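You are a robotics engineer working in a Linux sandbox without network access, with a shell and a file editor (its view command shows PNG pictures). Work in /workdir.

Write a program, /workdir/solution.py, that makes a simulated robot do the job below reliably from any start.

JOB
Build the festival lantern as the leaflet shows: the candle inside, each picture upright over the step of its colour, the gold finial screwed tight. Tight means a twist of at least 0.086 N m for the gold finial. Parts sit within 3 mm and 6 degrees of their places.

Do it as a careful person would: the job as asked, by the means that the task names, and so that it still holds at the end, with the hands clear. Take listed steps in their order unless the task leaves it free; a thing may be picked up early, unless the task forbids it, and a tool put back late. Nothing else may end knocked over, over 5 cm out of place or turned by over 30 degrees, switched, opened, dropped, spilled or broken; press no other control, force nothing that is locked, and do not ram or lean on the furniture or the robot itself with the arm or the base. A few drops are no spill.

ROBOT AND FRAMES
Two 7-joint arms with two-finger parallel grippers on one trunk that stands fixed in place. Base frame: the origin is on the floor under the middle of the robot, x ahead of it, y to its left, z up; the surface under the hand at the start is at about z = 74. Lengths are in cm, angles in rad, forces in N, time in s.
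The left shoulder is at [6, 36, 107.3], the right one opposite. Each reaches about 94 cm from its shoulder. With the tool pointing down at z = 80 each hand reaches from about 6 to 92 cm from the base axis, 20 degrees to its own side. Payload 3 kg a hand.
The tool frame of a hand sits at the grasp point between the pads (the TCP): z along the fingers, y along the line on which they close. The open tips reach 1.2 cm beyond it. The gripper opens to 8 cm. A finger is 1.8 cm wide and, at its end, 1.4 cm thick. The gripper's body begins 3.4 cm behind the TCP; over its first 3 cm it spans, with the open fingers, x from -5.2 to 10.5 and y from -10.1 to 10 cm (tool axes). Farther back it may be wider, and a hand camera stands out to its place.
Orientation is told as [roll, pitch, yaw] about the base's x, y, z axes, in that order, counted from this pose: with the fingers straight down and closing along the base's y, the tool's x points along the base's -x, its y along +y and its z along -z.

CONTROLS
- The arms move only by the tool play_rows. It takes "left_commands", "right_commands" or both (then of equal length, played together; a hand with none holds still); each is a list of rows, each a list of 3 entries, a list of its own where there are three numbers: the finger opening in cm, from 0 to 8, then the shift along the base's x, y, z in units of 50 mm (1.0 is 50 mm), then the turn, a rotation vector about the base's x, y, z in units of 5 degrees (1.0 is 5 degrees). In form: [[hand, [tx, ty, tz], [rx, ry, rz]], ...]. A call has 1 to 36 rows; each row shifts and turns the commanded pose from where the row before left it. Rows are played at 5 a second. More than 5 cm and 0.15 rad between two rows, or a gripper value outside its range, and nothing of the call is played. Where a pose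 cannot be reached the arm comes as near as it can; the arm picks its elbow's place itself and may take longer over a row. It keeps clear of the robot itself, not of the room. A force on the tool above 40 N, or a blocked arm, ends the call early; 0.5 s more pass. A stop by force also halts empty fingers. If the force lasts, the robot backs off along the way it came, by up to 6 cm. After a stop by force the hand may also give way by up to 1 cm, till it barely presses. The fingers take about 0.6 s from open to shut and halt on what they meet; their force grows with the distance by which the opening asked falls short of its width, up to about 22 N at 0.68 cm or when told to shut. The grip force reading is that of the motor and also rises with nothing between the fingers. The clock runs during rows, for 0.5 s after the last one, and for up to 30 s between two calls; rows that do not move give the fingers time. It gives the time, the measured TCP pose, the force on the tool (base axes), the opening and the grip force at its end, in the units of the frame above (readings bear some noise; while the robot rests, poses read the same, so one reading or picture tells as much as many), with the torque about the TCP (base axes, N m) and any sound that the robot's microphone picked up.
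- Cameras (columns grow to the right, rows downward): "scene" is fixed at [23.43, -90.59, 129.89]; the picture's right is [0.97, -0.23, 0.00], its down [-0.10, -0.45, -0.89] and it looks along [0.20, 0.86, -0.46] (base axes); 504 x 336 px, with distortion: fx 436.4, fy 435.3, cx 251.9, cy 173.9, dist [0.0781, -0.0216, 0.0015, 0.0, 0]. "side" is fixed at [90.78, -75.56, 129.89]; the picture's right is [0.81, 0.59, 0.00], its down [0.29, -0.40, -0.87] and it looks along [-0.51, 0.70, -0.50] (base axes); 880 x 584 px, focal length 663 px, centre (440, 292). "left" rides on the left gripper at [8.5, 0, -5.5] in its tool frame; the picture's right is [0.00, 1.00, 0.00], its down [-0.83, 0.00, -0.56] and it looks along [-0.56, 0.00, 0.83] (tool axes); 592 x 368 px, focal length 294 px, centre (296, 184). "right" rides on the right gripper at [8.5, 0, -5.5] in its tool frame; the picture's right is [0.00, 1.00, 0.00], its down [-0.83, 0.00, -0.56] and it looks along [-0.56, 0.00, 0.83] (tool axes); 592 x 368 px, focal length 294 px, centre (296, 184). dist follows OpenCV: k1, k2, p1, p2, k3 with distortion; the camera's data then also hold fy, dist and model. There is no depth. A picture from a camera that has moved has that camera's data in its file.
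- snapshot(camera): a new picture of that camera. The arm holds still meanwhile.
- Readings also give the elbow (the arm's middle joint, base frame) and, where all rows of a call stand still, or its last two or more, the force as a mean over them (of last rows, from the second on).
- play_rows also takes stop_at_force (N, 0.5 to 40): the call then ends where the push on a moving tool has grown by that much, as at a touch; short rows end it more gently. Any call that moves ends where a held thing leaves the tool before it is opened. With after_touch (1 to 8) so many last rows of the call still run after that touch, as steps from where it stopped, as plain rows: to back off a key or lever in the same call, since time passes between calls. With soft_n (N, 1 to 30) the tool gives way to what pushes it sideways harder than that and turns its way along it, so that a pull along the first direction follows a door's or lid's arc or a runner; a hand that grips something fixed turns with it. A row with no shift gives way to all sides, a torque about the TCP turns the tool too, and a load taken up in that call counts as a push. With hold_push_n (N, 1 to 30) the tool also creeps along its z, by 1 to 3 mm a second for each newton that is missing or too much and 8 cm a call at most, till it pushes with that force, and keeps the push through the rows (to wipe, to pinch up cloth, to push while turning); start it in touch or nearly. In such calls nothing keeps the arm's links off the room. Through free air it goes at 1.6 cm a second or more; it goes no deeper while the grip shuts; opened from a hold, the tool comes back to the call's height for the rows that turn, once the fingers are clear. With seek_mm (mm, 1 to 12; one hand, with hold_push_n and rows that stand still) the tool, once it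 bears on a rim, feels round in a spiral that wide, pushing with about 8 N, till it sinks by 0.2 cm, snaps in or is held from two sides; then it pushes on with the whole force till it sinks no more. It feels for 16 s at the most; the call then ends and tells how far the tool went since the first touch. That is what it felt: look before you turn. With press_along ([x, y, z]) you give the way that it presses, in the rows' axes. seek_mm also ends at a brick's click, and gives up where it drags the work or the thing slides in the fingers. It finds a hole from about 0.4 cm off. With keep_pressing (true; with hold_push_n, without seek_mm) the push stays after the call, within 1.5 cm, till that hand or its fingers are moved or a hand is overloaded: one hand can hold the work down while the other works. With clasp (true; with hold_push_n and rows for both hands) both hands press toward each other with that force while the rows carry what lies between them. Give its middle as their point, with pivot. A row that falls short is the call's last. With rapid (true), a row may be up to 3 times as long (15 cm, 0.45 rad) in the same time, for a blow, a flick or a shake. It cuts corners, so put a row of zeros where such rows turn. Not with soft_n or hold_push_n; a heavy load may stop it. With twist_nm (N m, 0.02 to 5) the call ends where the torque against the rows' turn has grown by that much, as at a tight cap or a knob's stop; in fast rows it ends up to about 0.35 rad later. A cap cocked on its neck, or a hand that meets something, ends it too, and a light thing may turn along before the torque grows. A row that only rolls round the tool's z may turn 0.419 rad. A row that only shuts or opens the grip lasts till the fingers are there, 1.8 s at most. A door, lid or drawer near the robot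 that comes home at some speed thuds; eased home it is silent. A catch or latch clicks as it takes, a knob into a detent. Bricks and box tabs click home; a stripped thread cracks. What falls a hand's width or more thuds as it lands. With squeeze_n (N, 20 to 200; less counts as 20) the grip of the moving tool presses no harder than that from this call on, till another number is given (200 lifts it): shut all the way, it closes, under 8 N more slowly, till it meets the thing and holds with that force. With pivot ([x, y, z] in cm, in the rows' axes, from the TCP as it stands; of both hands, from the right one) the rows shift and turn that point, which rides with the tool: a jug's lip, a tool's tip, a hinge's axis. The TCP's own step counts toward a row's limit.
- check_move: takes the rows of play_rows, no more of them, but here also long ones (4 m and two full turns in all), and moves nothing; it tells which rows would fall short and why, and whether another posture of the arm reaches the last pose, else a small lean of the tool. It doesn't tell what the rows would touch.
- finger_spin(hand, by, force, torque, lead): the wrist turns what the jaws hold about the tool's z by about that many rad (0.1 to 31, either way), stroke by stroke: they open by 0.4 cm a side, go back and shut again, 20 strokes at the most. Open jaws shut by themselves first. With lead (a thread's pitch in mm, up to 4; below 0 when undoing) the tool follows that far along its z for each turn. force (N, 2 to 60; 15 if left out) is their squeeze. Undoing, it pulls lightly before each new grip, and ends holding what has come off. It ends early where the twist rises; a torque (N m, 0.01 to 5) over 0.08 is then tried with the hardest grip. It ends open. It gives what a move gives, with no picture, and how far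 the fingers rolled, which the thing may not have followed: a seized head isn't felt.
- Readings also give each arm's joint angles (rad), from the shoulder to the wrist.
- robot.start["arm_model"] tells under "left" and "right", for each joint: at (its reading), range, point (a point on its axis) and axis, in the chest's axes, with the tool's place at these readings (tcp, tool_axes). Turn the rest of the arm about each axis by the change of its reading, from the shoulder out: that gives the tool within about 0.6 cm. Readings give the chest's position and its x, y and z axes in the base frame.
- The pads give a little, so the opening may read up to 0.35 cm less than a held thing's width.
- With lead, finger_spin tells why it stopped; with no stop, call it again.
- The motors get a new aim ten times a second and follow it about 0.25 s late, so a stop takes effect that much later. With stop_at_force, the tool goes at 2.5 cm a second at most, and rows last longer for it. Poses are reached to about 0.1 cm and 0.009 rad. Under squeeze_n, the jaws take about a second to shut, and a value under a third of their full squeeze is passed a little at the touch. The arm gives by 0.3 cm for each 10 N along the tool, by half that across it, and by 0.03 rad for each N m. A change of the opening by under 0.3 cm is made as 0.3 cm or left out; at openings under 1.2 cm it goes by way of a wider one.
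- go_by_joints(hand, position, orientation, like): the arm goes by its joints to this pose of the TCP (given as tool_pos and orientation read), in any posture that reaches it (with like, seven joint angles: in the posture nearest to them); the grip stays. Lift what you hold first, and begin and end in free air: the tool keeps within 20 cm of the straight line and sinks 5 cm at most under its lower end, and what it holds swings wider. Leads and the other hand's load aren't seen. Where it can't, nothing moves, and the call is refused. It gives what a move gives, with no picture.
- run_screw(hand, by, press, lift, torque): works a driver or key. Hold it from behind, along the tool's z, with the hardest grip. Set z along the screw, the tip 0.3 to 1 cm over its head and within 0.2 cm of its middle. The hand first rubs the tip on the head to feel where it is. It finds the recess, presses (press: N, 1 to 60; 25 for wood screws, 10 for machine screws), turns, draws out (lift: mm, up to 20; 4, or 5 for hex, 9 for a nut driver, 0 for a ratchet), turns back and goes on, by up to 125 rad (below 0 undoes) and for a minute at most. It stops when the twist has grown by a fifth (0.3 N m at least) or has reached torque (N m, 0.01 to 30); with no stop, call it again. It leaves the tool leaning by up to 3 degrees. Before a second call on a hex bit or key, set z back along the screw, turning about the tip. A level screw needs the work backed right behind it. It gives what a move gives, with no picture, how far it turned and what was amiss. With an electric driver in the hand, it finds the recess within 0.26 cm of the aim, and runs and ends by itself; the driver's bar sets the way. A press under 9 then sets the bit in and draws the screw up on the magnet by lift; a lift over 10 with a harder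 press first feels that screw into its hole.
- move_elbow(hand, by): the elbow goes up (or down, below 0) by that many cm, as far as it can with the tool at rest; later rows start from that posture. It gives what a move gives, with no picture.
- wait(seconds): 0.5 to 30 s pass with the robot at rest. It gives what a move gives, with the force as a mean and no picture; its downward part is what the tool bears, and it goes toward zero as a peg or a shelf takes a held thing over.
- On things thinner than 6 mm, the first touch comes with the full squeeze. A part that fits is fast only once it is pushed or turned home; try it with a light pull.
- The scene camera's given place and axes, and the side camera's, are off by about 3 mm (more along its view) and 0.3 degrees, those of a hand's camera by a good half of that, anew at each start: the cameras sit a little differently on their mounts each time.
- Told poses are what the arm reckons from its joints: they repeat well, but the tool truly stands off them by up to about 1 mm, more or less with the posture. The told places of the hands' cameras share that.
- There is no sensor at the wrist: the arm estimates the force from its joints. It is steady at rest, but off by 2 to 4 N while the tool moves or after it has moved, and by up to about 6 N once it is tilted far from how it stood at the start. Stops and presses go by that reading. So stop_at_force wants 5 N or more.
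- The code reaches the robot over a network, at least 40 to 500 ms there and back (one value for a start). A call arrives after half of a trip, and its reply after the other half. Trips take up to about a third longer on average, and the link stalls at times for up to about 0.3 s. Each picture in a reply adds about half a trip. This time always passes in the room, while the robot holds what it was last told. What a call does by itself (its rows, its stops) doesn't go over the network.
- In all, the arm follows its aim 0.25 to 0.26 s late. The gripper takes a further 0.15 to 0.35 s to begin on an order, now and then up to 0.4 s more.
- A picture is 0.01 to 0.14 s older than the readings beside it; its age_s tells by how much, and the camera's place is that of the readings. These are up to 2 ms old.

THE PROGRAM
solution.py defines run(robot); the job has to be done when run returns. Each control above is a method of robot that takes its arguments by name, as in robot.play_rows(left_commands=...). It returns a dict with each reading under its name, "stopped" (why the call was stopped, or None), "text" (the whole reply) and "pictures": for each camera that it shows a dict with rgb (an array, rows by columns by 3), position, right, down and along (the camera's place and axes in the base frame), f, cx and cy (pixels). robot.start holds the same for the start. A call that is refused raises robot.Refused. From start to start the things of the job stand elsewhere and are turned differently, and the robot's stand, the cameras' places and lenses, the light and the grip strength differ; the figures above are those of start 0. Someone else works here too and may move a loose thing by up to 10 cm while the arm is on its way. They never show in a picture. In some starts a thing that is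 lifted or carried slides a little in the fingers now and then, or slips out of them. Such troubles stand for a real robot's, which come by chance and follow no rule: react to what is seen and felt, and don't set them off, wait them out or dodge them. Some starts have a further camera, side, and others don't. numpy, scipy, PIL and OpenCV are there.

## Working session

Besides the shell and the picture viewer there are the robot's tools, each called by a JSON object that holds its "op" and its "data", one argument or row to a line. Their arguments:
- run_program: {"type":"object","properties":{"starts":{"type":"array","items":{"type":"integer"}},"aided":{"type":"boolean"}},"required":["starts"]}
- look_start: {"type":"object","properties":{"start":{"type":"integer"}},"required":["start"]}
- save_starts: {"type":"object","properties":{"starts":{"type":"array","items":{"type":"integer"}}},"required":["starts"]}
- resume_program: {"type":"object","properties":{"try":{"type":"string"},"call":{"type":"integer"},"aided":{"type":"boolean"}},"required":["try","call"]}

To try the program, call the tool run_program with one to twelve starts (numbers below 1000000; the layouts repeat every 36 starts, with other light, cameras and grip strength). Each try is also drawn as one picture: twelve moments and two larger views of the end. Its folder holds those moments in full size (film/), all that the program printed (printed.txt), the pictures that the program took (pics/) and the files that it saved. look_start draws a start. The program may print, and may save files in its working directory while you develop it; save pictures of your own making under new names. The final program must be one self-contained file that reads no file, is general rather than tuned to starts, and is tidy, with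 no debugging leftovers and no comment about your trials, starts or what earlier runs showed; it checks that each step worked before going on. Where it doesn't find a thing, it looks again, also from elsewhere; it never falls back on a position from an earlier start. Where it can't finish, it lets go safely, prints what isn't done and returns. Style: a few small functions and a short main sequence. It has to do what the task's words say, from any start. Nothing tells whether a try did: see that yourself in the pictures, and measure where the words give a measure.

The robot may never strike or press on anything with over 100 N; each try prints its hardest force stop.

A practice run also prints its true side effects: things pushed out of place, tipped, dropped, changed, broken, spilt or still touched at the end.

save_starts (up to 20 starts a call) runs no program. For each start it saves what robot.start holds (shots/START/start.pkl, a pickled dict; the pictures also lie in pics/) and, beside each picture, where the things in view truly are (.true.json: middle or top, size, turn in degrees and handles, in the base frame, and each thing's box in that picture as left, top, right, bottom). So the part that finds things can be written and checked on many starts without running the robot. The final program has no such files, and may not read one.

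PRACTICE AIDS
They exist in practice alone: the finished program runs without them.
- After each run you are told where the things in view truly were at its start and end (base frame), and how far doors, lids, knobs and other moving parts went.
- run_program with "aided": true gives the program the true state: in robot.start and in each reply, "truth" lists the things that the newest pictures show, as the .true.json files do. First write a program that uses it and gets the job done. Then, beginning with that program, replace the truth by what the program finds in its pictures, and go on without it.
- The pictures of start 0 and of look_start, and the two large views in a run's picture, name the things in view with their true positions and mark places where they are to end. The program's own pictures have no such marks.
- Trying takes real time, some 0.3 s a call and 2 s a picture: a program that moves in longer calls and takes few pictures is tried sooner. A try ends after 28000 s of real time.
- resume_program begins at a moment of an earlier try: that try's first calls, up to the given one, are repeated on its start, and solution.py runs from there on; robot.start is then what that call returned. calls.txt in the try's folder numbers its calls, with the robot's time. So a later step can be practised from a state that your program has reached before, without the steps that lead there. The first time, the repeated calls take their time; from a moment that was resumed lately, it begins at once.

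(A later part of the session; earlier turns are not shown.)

```bash
cd /workdir && cat src/1*.py
```

```text
"""Builds the festival lantern with two arms, guided by the cameras on the hands.

Lengths are in cm and angles in rad. A pose is a 4 x 4 matrix; a part's own
frame has its origin under its middle and z up.
"""
from collections import Counter
from contextlib import suppress
from copy import copy
from dataclasses import dataclass
from functools import cache
from itertools import cycle, product

import cv2
import numpy as np
from numpy.linalg import inv, norm
from scipy.optimize import least_squares
from scipy.spatial import ConvexHull
from scipy.spatial.transform import Rotation

TABLE, BOARD, RACK = 74.0, 75.2, 76.7  # heights of their tops
QUARTER = np.pi / 2
ROUND = 12  # so many turns are tried for a round part


class Setback(Exception):
    """A step did not work out; the job may look again and retry."""


# ---------------------------------------------------------------- geometry

def pose(shift=(0, 0, 0), turn=(0, 0, 0)):
    result = np.eye(4)
    result[:3, :3] = Rotation.from_rotvec(np.array(turn, float)).as_matrix()
    result[:3, 3] = shift
    return result


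def spin(angle):
    return pose(turn=(0, 0, angle))


def pitch(angle):
    return pose(turn=(0, angle, 0))


def roll(angle):
    return pose(turn=(angle, 0, 0))


def up(height):
    return pose((0, 0, height))


def put(frame, points):
    return np.asarray(points) @ frame[:3, :3].T + frame[:3, 3]


def turn_of(frame):
    return Rotation.from_matrix(frame[:3, :3]).as_rotvec()


def tilt_of(frame):
    return np.arccos(np.clip(frame[2, 2], -1, 1))


def lean_and_yaw(frame):
    """Splits a rotation into a turn about the vertical and a lean after it."""
    hinge = np.cross((0, 0, 1), frame[:3, 2])
    lean = hinge / (norm(hinge) + 1e-12) * tilt_of(frame)
    level = pose(turn=-lean) @ frame
    return lean, np.arctan2(level[1, 0], level[0, 0])


def wrap(angle, period=2 * np.pi):
    return (angle + period / 2) % period - period / 2


def box(colour, xs, ys, zs):
    return [(colour, np.array(list(product(xs, ys, zs)), float))]


def lathe(colour, *profile, sides=24):
    angles = (np.arange(sides) + 0.5) * 2 * np.pi / sides
    return [(colour, np.array([(r * np.cos(a), r * np.sin(a), z)
                               for r, z in profile for a in angles]))]


def pyramid(colour, *profile):
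    return lathe(colour, *[(half * np.sqrt(2), z) for half, z in profile], sides=4)


def moved(frame, solids):
    return [(colour, put(frame, corners)) for colour, corners in solids]


def around(solids, count=4):
    return sum((moved(spin(k * 2 * np.pi / count), solids) for k in range(count)), [])


def tube(colour, inner, outer, zs):
    return around(box(colour, (inner, outer), (-outer, outer), zs))


def edges_of(hull):
    """Gives the ends of each edge of a convex solid and the normals of the faces that meet there."""
    for i, neighbours in enumerate(hull.neighbors):
        for j in neighbours[neighbours > i]:
            a, b = hull.equations[[i, j], :3]
            if a @ b < 0.9999:
                yield *hull.points[np.intersect1d(hull.simplices[i], hull.simplices[j])], a, b


class Shape:
    """Coloured convex solids with points along the edges of the sharp ones."""

    def __init__(self, sharp, rounded=(), fewest=1):
        self.sharp, self.rounded = sharp, rounded
        self.solids = solids = [*sharp, *rounded]
        hulls = [ConvexHull(corners) for _, corners in solids]
        self.colours = np.array([colour for colour, _ in solids])
        self.planes = [np.unique(hull.equations.round(6), axis=0) for hull in hulls]
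        self.corners = np.vstack([corners for _, corners in solids])
        self.low, self.high = self.corners.min(0), self.corners.max(0)
        self.middle = (self.low + self.high) / 2
        samples = [(*sample, hull.points.mean(0), [k] * 3)
                   for k, hull in enumerate(hulls[:len(sharp)]) for sample in self.along_edges(hull, fewest)]
        samples = np.array(samples)
        samples = samples[self.on_surface(samples)].transpose(1, 0, 2)
        self.points, self.tangents, self.face_a, self.face_b, self.centres, owners = samples
        self.hues = self.colours[owners[:, 0].astype(int)]
        wire = np.vstack([np.linspace(p, q, 2 + int(norm(q - p) / 0.7)) for hull in hulls for p, q, _, _ in edges_of(hull)])
        wire = wire[np.argsort(-wire[:, 2])]
        self.wire = wire[np.unique((wire / 0.5).round(), axis=0, return_index=True)[1]]

    @staticmethod
    def along_edges(hull, fewest):
        for p, q, a, b in edges_of(hull):
            count = max(fewest, round(5 * np.sqrt(norm(q - p))))
            for k in range(count):
                yield p + (q - p) * (k + 0.5) / count, (q - p) / norm(q - p), a, b

    def on_surface(self, samples):
        """Tells which edge points are not on a seam between solids of one colour."""
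        points, _, a, b, _, owners = samples.transpose(1, 0, 2)
        owners = owners[:, 0].astype(int)
        free = np.ones(len(points), bool)
        for k, planes in enumerate(self.planes):
            kin = (self.colours[owners] == self.colours[k]) & (owners != k)
            for way in (a + b, a - b, b - a):
                free &= ~kin | (((points + 0.01 * way) @ planes[:, :3].T + planes[:, 3]).max(1) > 0)
        return free

    def hides(self, eye, points, hues=None):
        """Tells which points lie behind the shape, or behind solids of their own hue."""
        rays = eye - points
        lengths = norm(rays, axis=1)
        off_line = norm(np.cross(rays, eye - self.middle), axis=1) / lengths
        near = off_line < norm(self.high - self.middle)
        hidden = np.zeros(len(points), bool)
        for colour, planes in zip(self.colours, self.planes):
            k = np.flatnonzero(near if hues is None else near & (hues == colour))
            if len(k):
                rate = rays[k] @ planes[:, :3].T + 1e-12
                crossing = -(points[k] @ planes[:, :3].T + planes[:, 3] + 0.005) / rate
                enter = np.where(rate < 0, crossing, 0).max(1).clip(0)
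                leave = np.where(rate > 0, crossing, 1).min(1).clip(None, 1)
                hidden[k] |= (leave - enter) * lengths[k] > 0.01
        return hidden

    def edges_facing(self, eye, creases):
        """Gives the points on the solids' outlines, and on their creases if asked."""
        rays = (eye - self.points) / norm(eye - self.points, axis=1, keepdims=True)
        a, b = (rays * self.face_a).sum(1), (rays * self.face_b).sum(1)
        sharp = (self.face_a * self.face_b).sum(1) < 0.85
        return np.flatnonzero((a * b < 0) | ((np.minimum(a, b) > 0.1) & sharp & creases))


# ---------------------------------------------------------------- the kit

SIDES = ('yellow', 'blue', 'orange', 'purple')  # the steps, anticlockwise from the plinth's -y
FLOOR, SILL, POST_LENGTH, EAVES = 1.4, 2.4, 12.4, 14.3
SLOTS = [pose((-10, -16 - 5.6 * k, 0)) for k in range(4)]  # of the panel rack, on the board
SOCKETS = [pose((-9, 14.5 + 6 * k, 0)) for k in range(4)]


def board_shape():
    slot, socket = around(box('green', (-3, 3), (0.25, 0.7), (0, 1.4)), 2), tube('green', 1.1, 1.4, (0, 1.1))
    racks = [moved(place, slot) for place in SLOTS] + [moved(place, socket) for place in SOCKETS]
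    return Shape(sum(racks, box('green', (-17, 17), (-37, 37), (TABLE - BOARD, 0))))


def plinth_shape():
    sockets = around(moved(pose((5, 5, 0)), tube('brown', 1.065, 1.4, (FLOOR, SILL))))
    ring = around(box('gold', (2.055, 2.3), (-0.3, 0.3), (FLOOR, 1.9)), 24)
    steps = [moved(spin(k * QUARTER), box(colour, (-3.6, 3.6), (-5.6, -4.4), (FLOOR, SILL))
                   + box(colour, (-3, 3), (-7.1, -5.6), (FLOOR, 1.9)))
             for k, colour in enumerate(SIDES)]
    return Shape(sum(steps, sockets + ring), pyramid('brown', (7.5, 0), (7.5, FLOOR)))


def post_shape():
    return Shape(pyramid('red', (0.5, 0), (0.5, POST_LENGTH))
                 + around(box('red', (0.225, 0.89), (0.225, 0.89), (0, POST_LENGTH))))


def panel_shape(colour):
    profile = ((4.15, 0), (4.4, 0.5), (4.4, 10.5))
    corners = [(side * x, y, z) for side, y, (x, z) in product((-1, 1), (-0.15, 0.15), profile)]
    return Shape([(colour, np.array(corners))], fewest=10)


def frame_shape():
    return Shape(around(box('red', (3.5, 6.5), (3.5, 6.5), (0, 0.75)))
                 + pyramid('red', (6.48, 0.8), (6.48, 1.28)) + pyramid('red', (1.08, 1.28), (1.08, 6.98))
                 + lathe('gold', (0.3, 6.98), (0.3, 8.1), sides=12),
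                 around(box('gold', (6, 6.45), (-3.5, 3.5), (0, 0.75))))


def roof_shape(half, height):
    slopes = around([('blue', np.array([(x, side * x, z) for side in (-1, 1) for x, z in
                                        ((half - 0.6, 0.1), (1.75, 0.1), (1.75, height - 1.1))]))])
    return Shape(tube('blue', 1.15, half, (0, 0.35)) + tube('blue', 1.15, 1.8, (0.35, height)), slopes)


def candle_shape():
    return Shape(lathe('cream', (1.8, 0), (1.9, 0.1), (1.9, 3.4), (1.7, 3.6))
                 + lathe('gold', (0.25, 3.6), (0.45, 4.2), (0.12, 5.35), sides=12))


def finial_shape():
    return Shape(lathe('gold', (1.7, 0), (1.7, 0.3)) + lathe('gold', (1.25, 0.3), (1.25, 1.3), (0.68, 1.75))
                 + lathe('gold', (0.66, 1.75), (0.87, 2.2), (0.72, 2.65), (0.15, 3.2)))


@dataclass(eq=False)
class Part:
    """A piece of the kit."""
    name: str
    shape: Shape
    turns: int = 1  # in how many turns about its axis it looks the same
    seat: np.ndarray = None  # its pose in the finished lantern, in the plinth's frame
    width: float = 0  # between the fingers
    grip: float = 0  # the height at which the TCP holds it
    depth: float = 0  # how far it goes down from the first contact to its seat
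    slide: float = 0  # the last bit of the way, which it slides by itself
    thread: float = 0  # the last bit of the way, which it is screwed down
    tilts: tuple = ()  # at which it may come to rest besides upright
    waists: tuple = ()  # the heights at which it may be taken when it lies
    racked: bool = False
    covers: bool = False  # in the fingers it hides its seat from the camera
    rests_on: tuple = ()
    pose: np.ndarray = None
    home: np.ndarray = None  # where it was first taken
    seated: bool = False

    def hides(self, eye, points, hues=None):
        back = inv(self.pose)
        return self.shape.hides(put(back, eye), put(back, points), hues)

    def corners(self):
        return put(self.pose, self.shape.corners)

    def middle(self):
        return put(self.pose, self.shape.middle)

    @property
    def thin(self):
        return self.name.endswith('panel')

    def lies(self):
        return tilt_of(self.pose) > 0.8

    def resting(self, stance, floor):
        """Gives the pose in which the part, turned as stance, rests on a floor with its middle over the origin."""
        stance = stance @ pose(-self.shape.middle)
        return up(floor - put(stance, self.shape.corners)[:, 2].min()) @ stance


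@cache
def joined(*parts):
    """Gives the shape that these parts make when they are in their seats."""
    return Shape(sum((moved(part.seat, part.shape.sharp) for part in parts), []),
                 sum((moved(part.seat, part.shape.rounded) for part in parts), []))


def make_kit():
    """Gives the board, the plinth and the other parts in the leaflet's order."""
    board = Part('board', board_shape())
    plinth = Part('plinth', plinth_shape(), seat=np.eye(4))
    candle = Part('candle', candle_shape(), ROUND, up(FLOOR + 0.15), width=3.8, grip=2.8, depth=0.4,
                  tilts=(0.45, QUARTER), waists=(1.9,))
    posts = [Part('post', post_shape(), 4, spin(k * QUARTER) @ pose((5, -5, FLOOR)), width=1.8, grip=11.5, depth=1.0,
                  tilts=(0.45, 0.9, 1.33, QUARTER), waists=(8.9, 10.8), racked=True) for k in range(4)]
    panels = [Part(f'{colour} panel', panel_shape(colour), 2, spin(k * QUARTER) @ pose((0, -5, SILL)),
                   width=0.3, grip=8.6, depth=11.4, tilts=(0.1, 0.5, 1.0, 1.35, QUARTER), racked=True,
                   rests_on=(posts[k - 1], posts[k])) for k, colour in enumerate(SIDES)]
    frame = Part('top frame', frame_shape(), 4, up(FLOOR + POST_LENGTH - 0.8), width=2.2, grip=6.0, depth=0.8,
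                 tilts=(0.15,), covers=True, rests_on=posts)
    large = Part('large roof', roof_shape(7.8, 3.0), 4, up(EAVES), width=3.6, grip=3.1, depth=6.9, slide=0.45,
                 tilts=(0.15,), covers=True, rests_on=[frame])
    small = Part('small roof', roof_shape(4.6, 2.8), 4, up(EAVES + 3), width=3.6, grip=2.8, depth=3.9,
                 tilts=(0.2,), covers=True, rests_on=[frame])
    finial = Part('finial', finial_shape(), ROUND, up(EAVES + 5.8), width=2.5, grip=1.7, depth=1.1, thread=0.5,
                  tilts=(0.45, 1.94), waists=(0.15,), rests_on=[frame])
    yellow, blue, orange, purple = panels
    return board, plinth, [candle, *posts, purple, orange, blue, yellow, frame, large, small, finial]
```

```bash
cd /workdir && cat src/2*.py
```

```text
# ---------------------------------------------------------------- seeing

DOWN = np.diag([-1.0, 1.0, -1.0, 1.0])  # the tool with its fingers straight down
MOUNT = np.array([[0, -0.8271, -0.5621, 8.5], [1, 0, 0, 0], [0, -0.5621, 0.8271, -5.5], [0, 0, 0, 1]])
COLOURS = {  # hue and its spread in degrees, range of saturation, least brightness
    'red': (3, 17, 0.37, 1, 0.08), 'orange': (28, 10, 0.45, 1, 0.2), 'gold': (45, 15, 0.42, 1, 0.12),
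    'yellow': (56, 12, 0.4, 1, 0.2), 'blue': (217, 20, 0.3, 1, 0.1), 'purple': (272, 24, 0.25, 1, 0.12),
    'cream': (65, 42, 0.085, 0.4, 0.3), 'green': (152, 22, 0.25, 1, 0.1)}
BOARD_TINT = np.array([0.62, 1, 0.82])


def colour_masks(image):
    hue, saturation, value = cv2.split(cv2.cvtColor(cv2.GaussianBlur(image, (0, 0), 0.7) / 255, cv2.COLOR_RGB2HSV))
    return {name: np.float32((abs(wrap(hue - mean, 360)) < spread) & (saturation > pale)
                             & (saturation <= rich) & (value > dark))
            for name, (mean, spread, pale, rich, dark) in COLOURS.items()}


def without_cast(image):
    """Balances the colours on the green board, where enough of it shows."""
    board = image[colour_masks(image)['green'] > 0] + 1
    if len(board) < 3000:
        return image
    return image * np.float32(np.clip(BOARD_TINT / np.median(board / board[:, 1:2], axis=0), 0.88, 1.12))


def finger_solids(gap):
    tip = box('finger', (-0.95, 0.95), (gap / 2 - 0.05, gap / 2 + 1.6), (-0.7, 1.05))[0][1]
    root = box('finger', (-1.25, 1.25), (gap / 2 + 0.6, gap / 2 + 2.9), (-3.4, -2.2))[0][1]
    return around([('finger', tip), ('finger', np.vstack([tip[tip[:, 2] < 0], root]))], 2)


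class View:
    """A picture from a hand, with the camera's pose and a mask for each colour."""

    def __init__(self, picture, gap, correction):
        axes = np.column_stack([picture[key] for key in ('right', 'down', 'along')])
        self.told = pose(picture['position'], Rotation.from_matrix(axes).as_rotvec())
        self.camera = self.told @ correction
        self.tool = self.told @ inv(MOUNT)
        self.focal = picture['f']
        self.centre = np.array([picture['cx'], picture['cy']]) - 0.5
        self.image = np.asarray(picture['rgb'], np.float32)
        self.masks = colour_masks(without_cast(self.image))
        self.clear = np.zeros(self.image.shape[:2], np.float32)
        self.clear[3:-3, 3:-3] = 1
        self.blank(self.clear, [put(self.tool, corners) for _, corners in finger_solids(gap)])

    def blank(self, mask, solids, margin=1):
        for corners in solids:
            outline = cv2.convexHull(np.int32(self.project(corners).round()))
            cv2.fillConvexPoly(mask, outline, 0)
            cv2.polylines(mask, [outline], True, 0, margin)

    def without(self, parts):
        """Gives the view with the colours of these parts rubbed out."""
        view = copy(self)
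        view.masks = {hue: mask.copy() for hue, mask in self.masks.items()}
        for part in parts:
            for hue in set(part.shape.colours) & set(COLOURS):
                solids = [put(part.pose, corners) for colour, corners in part.shape.solids if colour == hue]
                for mask in {'gold': ('gold', 'yellow'), 'yellow': ('gold', 'yellow')}.get(hue, [hue]):
                    view.blank(view.masks[mask], solids, 5)
        return view

    def project(self, points):
        return self.pixels_of(put(inv(self.camera), points))

    def pixels_of(self, local):
        return local[..., :2] / np.maximum(local[..., 2:], 0.5) * self.focal + self.centre

    def far_points(self, pixels):
        return put(self.camera, np.insert((pixels - self.centre) / self.focal, 2, 1, axis=-1) * 100)


def sample(image, pixels):
    return cv2.remap(image, np.float32(pixels), None, cv2.INTER_LINEAR, borderMode=cv2.BORDER_REPLICATE)


def visible_edges(view, part, scene, creases):
    """Gives a part's edge points that show in a view, their pixels and their outward normals."""
    shape, eye = part.shape, view.camera[:3, 3]
    index = shape.edges_facing(put(inv(part.pose), eye), creases)
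    points = put(part.pose, shape.points[index])
    pixels = view.project(points)
    along = view.project(points + 0.01 * shape.tangents[index] @ part.pose[:3, :3].T) - pixels
    normals = along[:, ::-1] * (1, -1) / (norm(along, axis=1, keepdims=True) + 1e-12)
    outward = pixels - view.project(put(part.pose, shape.centres[index]))
    normals *= np.sign((normals * outward).sum(1, keepdims=True))
    shows = sample(view.clear, pixels[None])[0] > 0.99
    if part.racked and tilt_of(part.pose) < 0.3:
        shows &= points[:, 2] > RACK
    for thing in {part, *scene}:
        shows[shows] = ~thing.hides(eye, points[shows])
        if not creases:
            beside = view.far_points(pixels[shows] + 2.5 * normals[shows])
            shows[shows] = ~thing.hides(eye, beside, shape.hues[index[shows]])
    if not creases:
        shows &= np.isin(shape.hues[index], list(COLOURS))
    return index[shows], pixels[shows], normals[shows]


def nearest_edges(view, part, scene, stage):
    """Looks across each edge for where the part's colour ends, or else for a step in the picture.

    Gives the edge points, their normals, and the places found along these (NaN for none),
    both scaled so that a miss of 1 is the stage's whole reach.
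    """
    by_colour, width, reach = stage
    reach = max(reach, min(30, width * view.focal / norm(part.middle() - view.camera[:3, 3])))
    index, pixels, normals = visible_edges(view, part, scene, not by_colour)
    if not len(index):
        return np.zeros((0, 3)), normals, np.zeros(0)
    steps = np.arange(-reach - 1.5, reach + 1.6, 0.5)
    lines = pixels[:, None] + steps[:, None] * normals[:, None]
    if by_colour:
        hues = part.shape.hues[index]
        profile = sum(sample(view.masks[hue], lines) * (hues == hue)[:, None] for hue in set(hues))
        slope, least = profile[:, :-3] - profile[:, 3:], 0.5
    else:
        along = normals[:, None, ::-1] * (1, -1)
        profile = sum(sample(view.image, lines + k * along) for k in (-1.2, 0, 1.2)) / 3
        slope, least = norm(profile[:, 3:] - profile[:, :-3], axis=2), 8
    before, at, after = slope[:, :-2], slope[:, 1:-1], slope[:, 2:]
    peaks = (at >= before) & (at > after) & (at > least) & (at > 0.25 * at.max(1, keepdims=True))
    peaks &= sample(view.clear, lines)[:, 2:-3] > 0.99
    offsets = steps[1:-4] + 0.75 + 0.25 * (before - after) / np.minimum(before - 2 * at + after, -1e-6)
    offsets = np.where(peaks, offsets, np.inf)
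    best = offsets[np.arange(len(index)), abs(offsets).argmin(1)]
    places = np.where(np.isfinite(best), best + (pixels * normals).sum(1), np.nan)
    return part.shape.points[index], normals / reach, places / reach


def misses(views, edges, frame, swell=0):
    """Gives how far each edge point is off if its part stands at frame and shows swell pixels too wide."""
    return np.concatenate([(view.project(put(frame, points)) * normals).sum(1) + swell * norm(normals, axis=1) - places
                           for view, (points, normals, places) in zip(views, edges)])


def settle(errors_of, change):
    """Finds the change, in units of its spread, that best removes the errors, outliers aside."""
    def residuals(change):
        errors = 4 * errors_of(change)
        errors = errors[np.isfinite(errors)]
        return np.r_[np.sign(errors) * np.sqrt(np.log1p(errors ** 2) * min(1, 100 / (len(errors) + 1))), change]

    return least_squares(residuals, change, method='lm', ftol=1e-4).x


OUTLINE = ((True, 0.9, 8), (True, 0.5, 5), (True, 0.25, 3.5))  # by colour, reach in cm, least reach in pixels
CREASES = ((False, 0.9, 8), (False, 0.4, 5))
DETAIL = ((False, 0, 4), (False, 0, 2.5), (False, 0, 1.5))


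def fit(part, views, scene, spread, stages=OUTLINE + DETAIL, expected=None, pivot=None):
    """Moves a part onto its edges in the views.

    spread tells how far it may be from its expected pose, along its axes and turned about the pivot.
    """
    expected = part.pose if expected is None else expected
    about = expected @ (pose(part.shape.middle) if pivot is None else pivot)
    local, change = inv(about) @ expected, np.zeros(7)

    def placed(change):
        return about @ pose(*(change[:6] * spread).reshape(2, 3)) @ local

    for stage in stages:
        edges = [nearest_edges(view, part, scene, stage) for view in views]
        change = settle(lambda change: misses(views, edges, placed(change), 0.3 * change[6]), change)
        part.pose = placed(change)


def outline_match(part, views, scene, stage=(True, 0.16, 3)):
    """Gives the share of the part's outline that shows where it should, and how long that outline is."""
    edges = [nearest_edges(view, part, scene, stage) for view in views]
    errors = misses(views, edges, part.pose)
    return (abs(errors) < 0.75).sum() / (len(errors) + 5), len(errors)


def find_correction(view, gap):
    """Works out from the outer edges of the dark finger pads how the camera truly sits on its hand."""
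    grey = np.log(cv2.GaussianBlur(view.image.mean(2), (0, 0), 0.7) + 5)
    edge = np.vstack([np.linspace((0.84, 0.935, -0.39), (0.84, 0.935, 0.73), 12),
                      np.linspace((0.63, 0.825, -0.56), (-0.69, 0.825, -0.56), 12)]) + (0, gap / 2, 0)
    points = put(inv(MOUNT), np.vstack([edge, edge * (1, -1, 1)]))
    outward, best = np.sign(points[:, :1]) * (1.2, 0), np.zeros(3)
    for step in (0.045, 0.006):
        shifts = best + step * np.mgrid[-15:16, -15:16, -15:16].reshape(3, -1).T
        pixels = view.pixels_of(points - shifts[:, None])
        best = shifts[(sample(grey, pixels + outward) - sample(grey, pixels - outward)).sum(1).argmax()]
    return pose(best)


def probes(shape, count=40):
    """Gives points just inside a shape and points beside it, their hues, and +1 or -1 for which."""
    random = np.random.default_rng(0)
    index = random.choice(np.flatnonzero(np.isin(shape.hues, list(COLOURS))), count)
    inside = shape.points[index] + np.clip(0.5 * (shape.centres - shape.points)[index], -0.4, 0.4)
    ways = random.normal(size=(count, 2))
    beside = np.c_[ways / abs(ways / (shape.high[:2] + 0.9)).max(1, keepdims=True), inside[:, 2]]
    return np.stack([inside, beside], 1).reshape(-1, 3), shape.hues[index].repeat(2), np.tile([1, -1], count)


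def colour_match(views, places, points, hues, signs):
    """Tells for each place how well the probes' colours show if the probes are shifted there."""
    total, seen = 0, 1 + len(points) / 4
    for view in views:
        pixels = view.project(places[:, None] + points)
        clear = sample(view.clear, pixels)
        seen = seen + clear.sum(1) / 2
        for hue in set(hues):
            k = hues == hue
            total = total + (sample(view.masks[hue], pixels[:, k]) * clear[:, k]) @ signs[k]
    return total / seen


def likely_poses(part, views, stances, places, count):
    """Gives the few distinct poses at which the part's colours show best."""
    points, hues, signs = probes(part.shape)
    ranked = []
    for stance in stances:
        turned = put(stance, points)
        rough = colour_match(views, places, turned[:12], hues[:12], signs[:12])
        short_list = places[np.argsort(-rough)[:400]]
        scores = colour_match(views, short_list, turned, hues, signs)
        ranked += [(scores[k], pose(short_list[k]) @ stance) for k in np.argsort(-scores)[:30]]
    poses = []
    for _, frame in sorted(ranked, key=lambda entry: -entry[0]):
        if len(poses) < count and all(norm((frame - other)[:3]) > 1.2 for other in poses):
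            poses.append(frame)
    return poses


def stances_of(part, upset):
    """Gives the ways in which a part stands on the board, or if it is upset, those in which it leans or lies."""
    count = 1 if part.turns == ROUND else 24 // part.turns
    upright = [up(BOARD) @ spin(k * np.pi / 12) for k in range(count)]
    if not upset:
        return upright
    yaws = np.arange(0, 6.2, np.pi / (6 if part.turns == ROUND else 12))
    floors = (BOARD, TABLE) if part.turns == ROUND else (BOARD - 0.3,)
    return [up(TABLE - BOARD) @ stance for stance in upright] + [
        part.resting(spin(yaw) @ roll(tilt), floor) for yaw, tilt, floor in product(yaws, part.tilts, floors)]


def spread_of(slack, upset):
    """Gives how far a loose part may be off a guess that is good to about slack."""
    return np.array([slack, slack, 0.7, 0.2, 0.2, 0.2] if upset else [slack, slack, 0.07, 0.004, 0.004, 0.2])


def search(part, views, scene, near=None):
    """Finds a part near a point, or anywhere on the table, and gives how well it matches (0 to 2)."""
    step = 1.0 if part.shape.high[:2].min() > 2 else 0.5
    places = np.mgrid[16:88:step, -52:54:step, :1].reshape(3, -1).T
    if near is not None:
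        places = places[norm((places - near)[:, :2], axis=1) < 12]
    rest = [view.without(other for other in scene if other is not part) for view in views]
    points, hues, signs = probes(part.shape)
    results, known = [], [] if part.pose is None else [part.pose]
    for upset in (False, True):
        for part.pose in known + likely_poses(part, rest, stances_of(part, upset), places, 6 if upset else 3):
            fit(part, rest, scene, spread_of(1, upset), OUTLINE + OUTLINE[-1:])
            colours = colour_match(rest, np.zeros((1, 3)), put(part.pose, points), hues, signs)[0]
            results.append((outline_match(part, rest, scene)[0] + colours - 0.05 * upset, part.pose, upset))
        score, part.pose, upset = max(results, key=lambda result: result[0])
        if score > 1.25 and near is None and part.turns != ROUND:
            break
    fit(part, views, scene, spread_of(0.2, upset), DETAIL)
    return score


def find_board(board, views):
    """Lays the board over the green that the views show, and gives the share of its outline that matches."""
    grid = np.dstack(np.meshgrid(np.arange(10, 100, 0.5), np.arange(-60, 65, 0.5), BOARD))
    green = sum(sample((view.masks['green'] - 0.4) * view.clear, view.project(grid)) for view in views)
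    cover = cv2.blur(green.clip(-0.4, 0.4), tuple(np.int32(4 * board.shape.high[:2])))
    board.pose = pose(grid.reshape(-1, 3)[cover.argmax()])
    for stages in (OUTLINE[:1] * 3, OUTLINE):
        fit(board, views, [], spread_of(1, False), stages)
    return outline_match(board, views, [], (True, 0.4, 4))[0]
```

```bash
cd /workdir && cat src/3*.py
```

```text
# ---------------------------------------------------------------- moving

class Arm:
    """One arm with its gripper and camera."""

    def __init__(self, robot, side):
        self.robot, self.side, self.readings = robot, side, robot.start
        self.sign = 1 if side == 'left' else -1
        self.model = robot.start['arm_model'][side]
        self.chest = pose(robot.start['chest position'], turn_of(np.transpose(robot.start['chest axes'])))
        self.shoulder = put(self.chest, self.model['point'][1])
        self.opening = 8.0
        self.correction = np.eye(4)  # from the camera's told pose to its true one
        self.load = self.source = None  # the part in the fingers, and where it was taken
        self.grasp = self.hold = None  # the tool's pose in its frame as meant, and its pose in the tool's as seen

    def read(self, name):
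        return np.array(self.readings[f'{self.side}_{name}'])

    def tool(self):
        turn = Rotation.from_euler('xyz', self.read('orientation')).as_rotvec()
        return pose(self.read('tool_pos'), turn) @ DOWN

    def coordinates(self, tool):
        """Gives position, lean and yaw, the yaw unwound as the wrist can take it."""
        lean, yaw = lean_and_yaw(tool @ DOWN)
        easy = self.easy_yaw(tool[:3, 3])
        return np.r_[tool[:3, 3], lean, easy + wrap(yaw - easy)]

    def easy_yaw(self, point):
        x, y, _ = point - self.shoulder
        return np.arctan2(y, x) - self.sign * np.pi / 4

    def tool_at(self, angles):
        frame, model = self.chest, self.model
        for point, axis, angle in zip(np.array(model['point']), np.array(model['axis']), angles - model['at']):
            turned = pose(turn=axis * angle)
            frame = frame @ pose(point - put(turned, point)) @ turned
        return frame @ pose(model['tcp'], turn_of(np.transpose(model['tool_axes'])))

    def posture(self, tool):
        """Gives the joint angles that reach a pose with the elbow straight up."""
        def errors(angles):
            miss = inv(tool) @ self.tool_at(angles)
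            return np.r_[miss[:3, 3], 30 * turn_of(miss), 3 * angles[2]]

        x, y, _ = tool[:3, 3] - self.shoulder
        first, limits = -self.sign * np.arctan2(y, x), np.transpose(self.model['range'])
        guess = np.clip((first, 0, 0, 2, 0, 1.1, first + self.sign * self.coordinates(tool)[6]), *limits)
        return least_squares(errors, guess, bounds=limits, ftol=1e-4).x


    def waypoints(self, path, step, turn_step=0.12):
        frames = [path[0]]
        for a, b in zip(map(self.coordinates, path), map(self.coordinates, path[1:])):
            turn = norm(b[3:6] - a[3:6]) + abs(b[6] - a[6])
            count = int(np.ceil(max(norm(b[:3] - a[:3]) / step, turn / turn_step, 1e-6)))
            frames += [pose(c[:3], c[3:6]) @ spin(c[6]) @ DOWN for c in np.linspace(a, b, count + 1)[1:]]
        return frames

    def rows(self, path, *steps):
        frames = self.waypoints(path, *steps)
        return [[self.opening, list((b - a)[:3, 3] / 5), list(np.degrees(turn_of(b @ inv(a))) / 5)]
                for a, b in zip(frames, frames[1:])]

    def strain(self, tool):
        """Rates how awkward a pose is for the arm; above about 15 it is hardly in reach."""
        stretch = norm(self.wrist(tool) - self.shoulder)
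        twist = self.coordinates(tool)[6] - self.easy_yaw(tool[:3, 3])
        excess = ((stretch - 62) / 2.2, (28 - stretch) / 3, (22 - stretch) * 2, (twist / 1.5) ** 2,
                  tilt_of(tool @ DOWN) / 0.4, (-self.sign * (tool[1, 3] + 3) - 4) / 8)
        return (np.maximum(excess, 0) ** 2).sum()

    def wrist(self, tool):
        """Gives the middle of the wrist, which stands off the tool's axis toward the shoulder."""
        flange = put(tool, (0, 0, -20.7))
        aside = np.cross(np.cross(tool[:3, 2], self.shoulder - flange), tool[:3, 2])
        return flange + 8.8 * aside / norm(aside)



    def note(self, readings):
        """Keeps new readings, and makes sure that what was held is still there."""
        self.readings = readings
        if self.load and self.read('finger_gap') < max(self.load.width - 0.6, 0.1):
            part, self.load = self.load, None
            part.pose = self.tool() @ self.hold
            raise Setback(f'the {part.name} left the fingers')

    def play(self, rows, **options):
        """Plays the rows and tells whether they ran to their end."""
        for k in range(0, len(rows), 36):
            self.note(self.robot.play_rows(**{f'{self.side}_commands': rows[k:k + 36]}, **options))
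            if self.readings['stopped']:
                return False
        return True

    def move(self, *path, step=4.0, start=None, **options):
        return self.play(self.rows([self.tool() if start is None else start, *path], step), **options)

    def can_follow(self, *path):
        rows = self.rows([self.tool(), *path], 30, 0.7)
        return 'short' not in self.robot.check_move(**{f'{self.side}_commands': rows})['text']

    def straighten(self):
        """Brings the elbow back up, with the tool in its place, if it has drifted out to the side."""
        tool = self.tool()
        across = np.cross(self.wrist(tool) - self.shoulder, (0, 0, 1))
        if abs((self.read('elbow') - self.shoulder) @ across) > 5 * norm(across):
            with suppress(self.robot.Refused):
                self.note(self.robot.go_by_joints(
                    hand=self.side, position=self.read('tool_pos').tolist(),
                    orientation=self.read('orientation').tolist(), like=self.posture(tool).tolist()))

    def grip(self, opening):
        self.opening = opening
        self.play([[opening, [0, 0, 0], [0, 0, 0]]] * 2)

    def screw(self, twist):
        """Turns what stands between the fingers clockwise, stroke by stroke; gives why it stopped, if it did."""
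        self.readings = self.robot.finger_spin(hand=self.side, by=25, force=15, torque=twist, lead=1)
        return self.readings['stopped']

    def look(self):
        picture = self.robot.snapshot(camera=self.side)['pictures'][self.side]
        return View(picture, float(self.read('finger_gap')), self.correction)

    def calibrate(self):
        self.correction = find_correction(self.look(), float(self.read('finger_gap')))


def camera_at(point, yaw, slant):
    """Gives the tool pose that puts the camera at point, its view slant off the vertical."""
    tool = spin(yaw) @ pitch(np.arcsin(-MOUNT[0, 2]) - slant) @ DOWN
    return pose(point - tool[:3, :3] @ MOUNT[:3, 3]) @ tool


def hand_boxes(opening):
    """Gives boxes (lowest and highest corner) that hold the hand, in the tool's frame."""
    half = opening / 2
    return np.array([[(-1, half, -1), (1, half + 1.45, 1.2)], [(-1, -half - 1.45, -1), (1, -half, 1.2)],
                     [(-1.2, half, -3.4), (1.2, half + 2.7, -1)], [(-1.2, -half - 2.7, -3.4), (1.2, -half, -1)],
                     [(-3.1, -10.2, -12), (3.1, 10.2, -3.4)], [(-5.2, -1.8, -12), (10.5, 1.8, -3.5)],
                     [(-7, -7, -32), (7, 7, -12)]])


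class Room:
    """What a hand has to keep clear of: points on the edges of things, and balls (x, y, z, radius) for the rest."""
    WALL = np.array([(0, 1052, 15, 1000)])  # on the board's left, as near as it may be
    LEAFLET = np.array([(22.5 + 0.73 * z, y, z, 2) for y in range(-8, 52, 3) for z in range(0, 26, 3)])

    def __init__(self, board, things, arms):
        self.board = board
        self.points = np.vstack([put(thing.pose, thing.shape.wire) for thing in (board, *things)])
        bounds = np.vstack([self.WALL, self.LEAFLET])
        feet = [(*arm.shoulder[:2], z, 7.5) for arm in arms for z in np.linspace(TABLE, arm.shoulder[2], 9)]
        self.balls = np.vstack([np.c_[put(board.pose, bounds[:, :3]), bounds[:, 3]], feet])

    def floor(self, points):
        """Gives the height of the board or the table under each point."""
        over = abs(put(inv(self.board.pose), points)) < self.board.shape.high
        return np.where(over[..., 0] & over[..., 1], BOARD, TABLE)

    def headroom(self, arm, tool, boxes):
        """Gives the least distance from the wrist and from boxes that ride on the tool to the things and the floor."""
        corners, wrist = put(tool, np.where(CUBE[:, None], boxes[:, 1], boxes[:, 0])), arm.wrist(tool)
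        near = self.points[((self.points > corners.min((0, 1)) - 2) & (self.points < corners.max((0, 1)) + 8)).all(1)]
        return min(distances(put(inv(tool), near), boxes).min(initial=9), (corners[..., 2] - self.floor(corners)).min(),
                   norm(near - wrist, axis=1).min(initial=wrist[2] - BOARD) - 7.5)

    def effort(self, arm, tools, opening):
        """Rates how awkward and how cramped these poses are; infinite if one of them won't do."""
        strain, boxes, gap = max(map(arm.strain, tools)), hand_boxes(opening), np.inf
        for tool in tools:
            if strain > 25 or gap < 0.2:
                break
            to_balls = distances(put(inv(tool), self.balls[:, :3]), boxes) - self.balls[:, 3]
            gap = min(gap, self.headroom(arm, tool, boxes), to_balls.min())
        return np.inf if strain > 25 or gap < 0.2 else strain + 4 * max(1.2 - gap, 0)


CUBE = np.array(list(product((False, True), repeat=3)))


def distances(points, boxes):
    """Gives the distance from each point to the nearest of the boxes."""
    outside = np.maximum(np.maximum(boxes[:, :1] - points, points - boxes[:, 1:]), 0)
    return np.sqrt(np.einsum('bpk,bpk->bp', outside, outside).min(0))
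```

```bash
cd /workdir && sed -n 1,250p src/4*.py
```

```text
# ---------------------------------------------------------------- the job

TRIES = 10
TWIST = 0.15  # N m, safely over the 0.086 that count as tight
HOVER = 0.6  # how far above its first contact a part is lined up
FIRM = np.array([0.2, 0.2, 0.08, 0.003, 0.003, 0.03])  # spread of a part that stands in the lantern
LEANING = np.array([0.08, 0.08, 0.03, 0.01, 0.01, 0.04])  # spread of a post about its foot
GRIPPED = np.array([0.15, 0.08, 0.3, 0.008, 0.012, 0.008])  # spread of a part in the fingers
END_FOR_END = up(POST_LENGTH) @ pitch(np.pi)
PITCHES = (0, -0.13, 0.13, -0.26, 0.26, -0.42, 0.42)  # of the hand against the part's axis
LOOKOUTS = (((-17, 19, 0, 0.1), (-9, 19, 0, 0.5)),  # x and y from the plinth, yaw and slant of the left camera
            ((-10, 32, -QUARTER, 0.45), (10, 20, -QUARTER, 0.45)),
            ((-16, 12, 0, 0.4), (3, 30, -1.2, 0.35)))


def backed(tool, distance):
    return tool @ up(-distance)


def at_height(tool, height):
    return up(max(height - tool[2, 3], 0)) @ tool


def apart(a, b):
    """Gives the distance and the angle between two poses."""
    return norm((a - b)[:3, 3]), norm(turn_of(inv(a) @ b))


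def variants(part):
    return [spin(2 * np.pi * k / part.turns) for k in range(part.turns)]


def grasp_of(part, angle):
    """Gives the tool's pose in the part's frame, pitched by angle and with the palm clear of the part."""
    grasp = up(part.grip + (2.7 if part.thin else 0.7) * abs(np.sin(angle))) @ pitch(angle) @ DOWN
    return backed(grasp, max(-2.8 - put(inv(grasp), part.shape.corners)[:, 2].min(), 0))


def ways_to(part, goals):
    """Gives the grasps that bring a standing part to one of the goals, each with these goals and a cost."""
    return [(grasp_of(part, angle), goals, 15 * abs(angle)) for angle in PITCHES]


def ways_upright(part, spots):
    """Gives the grasps for a lying part, each with the goals at which it stands or falls upright and a cost."""
    ways, long = [], part.name == 'post'
    ends = (np.eye(4), END_FOR_END)[:1 + long]
    for end, waist, lean, side in product(ends, part.waists, (0.8, 0.6, 0.4, 0.2, 0), (0, np.pi)):
        angle = tilt_of(part.pose @ end) - lean
        grasp = pose((-max(1.8 - part.shape.high[0], 0), 0, waist)) @ pitch(-angle) @ spin(side) @ DOWN
        tilt = 0 if long else max(angle - (0.8 if side else 0.43), 0)
        stance = part.resting(pitch(tilt), BOARD)
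        stance = up(max(BOARD + 1.7 - (stance @ grasp)[2, 3], 0)) @ stance @ inv(end)
        goals = [pose(spot) @ spin(k * np.pi / 6) @ stance for spot in spots for k in range(12)]
        ways.append((end @ grasp, goals, 25 * tilt + 3 * tilt_of(end)))
    return ways


def tidy_pose(part):
    """Stands a part that is nearly upright straight, and turns a leaning round one so that a grasp is level."""
    lean, yaw = lean_and_yaw(part.pose)
    if norm(lean) < (0.08 if part.turns == ROUND else 0.025):
        lean = np.zeros(3)
    if part.turns == ROUND and lean.any():
        yaw += wrap(np.arctan2(-lean[0], lean[1]) - yaw, 2 * np.pi / part.turns)
    part.pose = pose(part.middle(), lean) @ spin(yaw) @ pose(-part.shape.middle)


class Job:
    def __init__(self, robot):
        self.robot = robot
        self.arms = [Arm(robot, 'left'), Arm(robot, 'right')]
        self.board, self.plinth, self.parts = make_kit()
        self.lookouts = cycle(LOOKOUTS)
        self.tried = Counter()  # how often each part was gone for by each arm in each way
        self.tight = False

    def scene(self):
        return [part for part in (self.plinth, *self.parts) if part.pose is not None]

    def built(self):
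        return [self.plinth, *(part for part in self.parts if part.seated)]

    def lantern(self):
        return Part('lantern', joined(*self.built()), pose=self.plinth.pose)

    # ------------------------------------------------------------ getting about

    def room(self, *skip):
        return Room(self.board, [part for part in self.scene() if part not in skip], self.arms)

    def park(self, but=None):
        """Takes the arms out of the way."""
        for arm in self.arms:
            spot = pose((48, 42 * arm.sign - 4, 117)) @ DOWN
            if arm is not but and apart(arm.tool(), spot)[0] > 2:
                self.cross(arm, spot)

    def travel(self, arm, goal):
        self.park(but=arm)
        self.cross(arm, goal)

    def reach(self, arm, goal):
        self.travel(arm, goal)
        if apart(arm.tool(), goal)[0] > 1:
            raise Setback(f'the {arm.side} arm falls short of its aim')

    def route(self, arm, goal):
        """Gives the ends of the lowest safe way across to above the goal."""
        start, boxes = arm.tool(), hand_boxes(8)
        if self.board.pose is None:
            return start, goal
        if arm.load:
            held = put(arm.hold, arm.load.shape.corners)
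            boxes = np.vstack([boxes, [[held.min(0), held.max(0)]]])
        room = self.room(arm.load)
        for height in [*np.arange(goal[2, 3], 116, 1.5), 116]:
            leg = at_height(start, height), at_height(goal, height)
            if all(room.headroom(arm, tool, boxes) > 1.8 for tool in arm.waypoints(leg, 2, 0.2)):
                break
        return leg

    def cross(self, arm, goal):
        """Goes up, across, and down to the goal."""
        leg, step = self.route(arm, goal), 3 if arm.load else 4
        arrived = arm.move(*leg, step=step)
        arm.straighten()
        if not arrived or (apart(arm.tool(), goal)[0] > 0.4 and not arm.move(goal, step=step)):
            raise Setback(f'the {arm.side} arm was stopped on its way')

    # ------------------------------------------------------------ finding things

    def survey(self):
        """Looks over the table, each time from other spots, and finds the lantern and the loose parts."""
        views = []
        centre = (55, 0) if self.plinth.pose is None else self.plinth.pose[:2, 3]
        for arm, (x, y, yaw, slant) in product(self.arms, next(self.lookouts)):
            spot = np.clip(centre[0] + x, 34, 72), np.clip(centre[1] + y * arm.sign, -44, 36), 118
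            arm.opening = 8
            self.travel(arm, camera_at(spot, yaw * arm.sign, slant))
            views.append(arm.look())
        board, lantern = copy(self.board), self.lantern()
        if find_board(board, views) < 0.3:
            raise Setback('the board is not to be seen')
        self.board = board
        if search(lantern, views, []) < 0.7:
            raise Setback('the lantern is not to be seen')
        for part in self.built():
            part.pose = lantern.pose @ part.seat
        for part in self.built()[1:]:
            share, length = outline_match(part, views, self.built(), (True, 0.4, 4))
            part.seated = share > 0.3 or length < 30
        loose = [part for part in self.parts if not part.seated]
        for part in sorted(loose, key=lambda part: -part.shape.high[:2].min()):
            known = part.pose
            part.seated = part is loose[0] and self.sits(part, views)
            if not part.seated:
                part.pose = known
                if search(part, views, self.scene()) < 0.9:
                    part.pose = known
                elif part.name == 'post' and known is not None:
                    part.pose = min(part.pose, part.pose @ END_FOR_END, key=lambda place: apart(place, known)[0])
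        self.pair_posts()

    def pair_posts(self):
        """Gives each free corner the standing post that is as far to the left among the others."""
        posts = [part for part in self.scene() if part.name == 'post' and part.home is None]
        places = sorted((post.pose for post in posts), key=lambda place: place[1, 3])
        for post, place in zip(sorted(posts, key=lambda post: self.seat_of(post)[1, 3]), places):
            post.pose = place

    def free_spots(self, part):
        """Gives a few bare spots on the board, with room round them and not far from the part."""
        spots = put(self.board.pose, np.mgrid[-12:13:2, -32:33:2, :1].reshape(3, -1).T) * (1, 1, 0)
        points = self.room(part).points
        room = norm(spots[:, None, :2] - points[points[:, 2] > BOARD + 0.1, :2], axis=2).min(1)
        chosen = []
        for spot in spots[np.argsort(0.08 * norm((spots - part.middle())[:, :2], axis=1) - room.clip(0, 8))]:
            if len(chosen) < 4 and all(norm(spot - other) > 7 for other in chosen):
                chosen.append(spot)
        return chosen

    def look_from_two_sides(self, arm, hover):
        room, views = self.room(), []
        asides = {y: up(2) @ hover @ pose((0, y * arm.sign, 0)) for y in (-7, 7, -4, 4)}
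        best = min(asides, key=lambda y: room.effort(arm, [asides[y]], 8) - abs(y))
        for tool in (asides[best], hover):
            self.travel(arm, tool)
            views.append(arm.look())
        return views

    def locate(self, arm, part, hover):
        """Measures a loose part from beside and from where the hand hovers; tells if it lies as was thought."""
        before = part.pose
        if search(part, self.look_from_two_sides(arm, hover), self.scene(), part.middle()) < 0.9:
            part.pose = None
            raise Setback(f'the {part.name} is not where it was')
        if part.name == 'post' and part.pose[:3, 2] @ before[:3, 2] < 0:
            part.pose = part.pose @ END_FOR_END
        tidy_pose(part)
        part.pose = min((part.pose @ turn for turn in variants(part)), key=lambda frame: apart(frame, before)[1])
        distance, angle = apart(part.pose, before)
        return distance < 0.8 and angle < (0.1 if part.lies() else 0.3)

    def measure_lantern(self, view, part):
        """Makes sure that the lantern is still there, and updates its pose and that of what the part rests on."""
        lantern, built = self.lantern(), self.built()
        rest = [other for other in self.scene() if other not in built]
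        fit(lantern, [view], rest, FIRM)
        share, length = outline_match(lantern, [view], rest)
        if share < 0.5 and length > 40:
            raise Setback('the lantern is not where it was')
        if part.covers and any(arm.load for arm in self.arms):
            return
        change = lantern.pose @ inv(self.plinth.pose)
        for other in built:
            other.pose = change @ other.pose
        for other in part.rests_on:
            spread = LEANING if other.name == 'post' else FIRM
            if outline_match(other, [view], self.scene())[1] > 15:
                fit(other, [view], self.scene(), spread, OUTLINE[-2:] + DETAIL, lantern.pose @ other.seat, np.eye(4))
                if outline_match(other, [view], self.scene())[0] < 0.35:
                    raise Setback(f'a {other.name} is out of its place')

    def seat_of(self, part):
        """Gives where the part belongs, going by the tops of what it rests on."""
        seat = self.plinth.pose @ part.seat
        if not part.rests_on:
            return seat
        tops = [pyramid('', (1, other.shape.high[2]))[0][1] for other in part.rests_on]
        meant = np.vstack([put(self.plinth.pose @ other.seat, top) for other, top in zip(part.rests_on, tops)])
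        found = np.vstack([put(other.pose, top) for other, top in zip(part.rests_on, tops)])
        a, b = meant - meant.mean(0), found - found.mean(0)
        angle = np.arctan2(np.cross(a, b)[:, 2].sum(), (a * b)[:, :2].sum())
        return pose(found.mean(0)) @ spin(angle) @ pose(-meant.mean(0)) @ seat

    def sits(self, part, views):
        """Tells whether the views show the part in its seat, or somewhere on its thread."""
        play = part.thread / 2
        part.pose = seat = up(play) @ self.seat_of(part)
        fit(part, views, self.scene(), (0.15, 0.15, 0.15 + play, 0.02, 0.02, 0.05))
        x, y, z = part.middle() - put(seat, part.shape.middle)
        share, length = outline_match(part, views, self.scene())
        if length < 20:  # blue on blue
            share = outline_match(part, views, self.scene(), (False, 0, 1))[0] - 0.1
        return norm((x, y, max(abs(z) - play, 0))) < 0.3 and apart(seat, part.pose)[1] < 0.09 and share > 0.5

    # ------------------------------------------------------------ taking things
```

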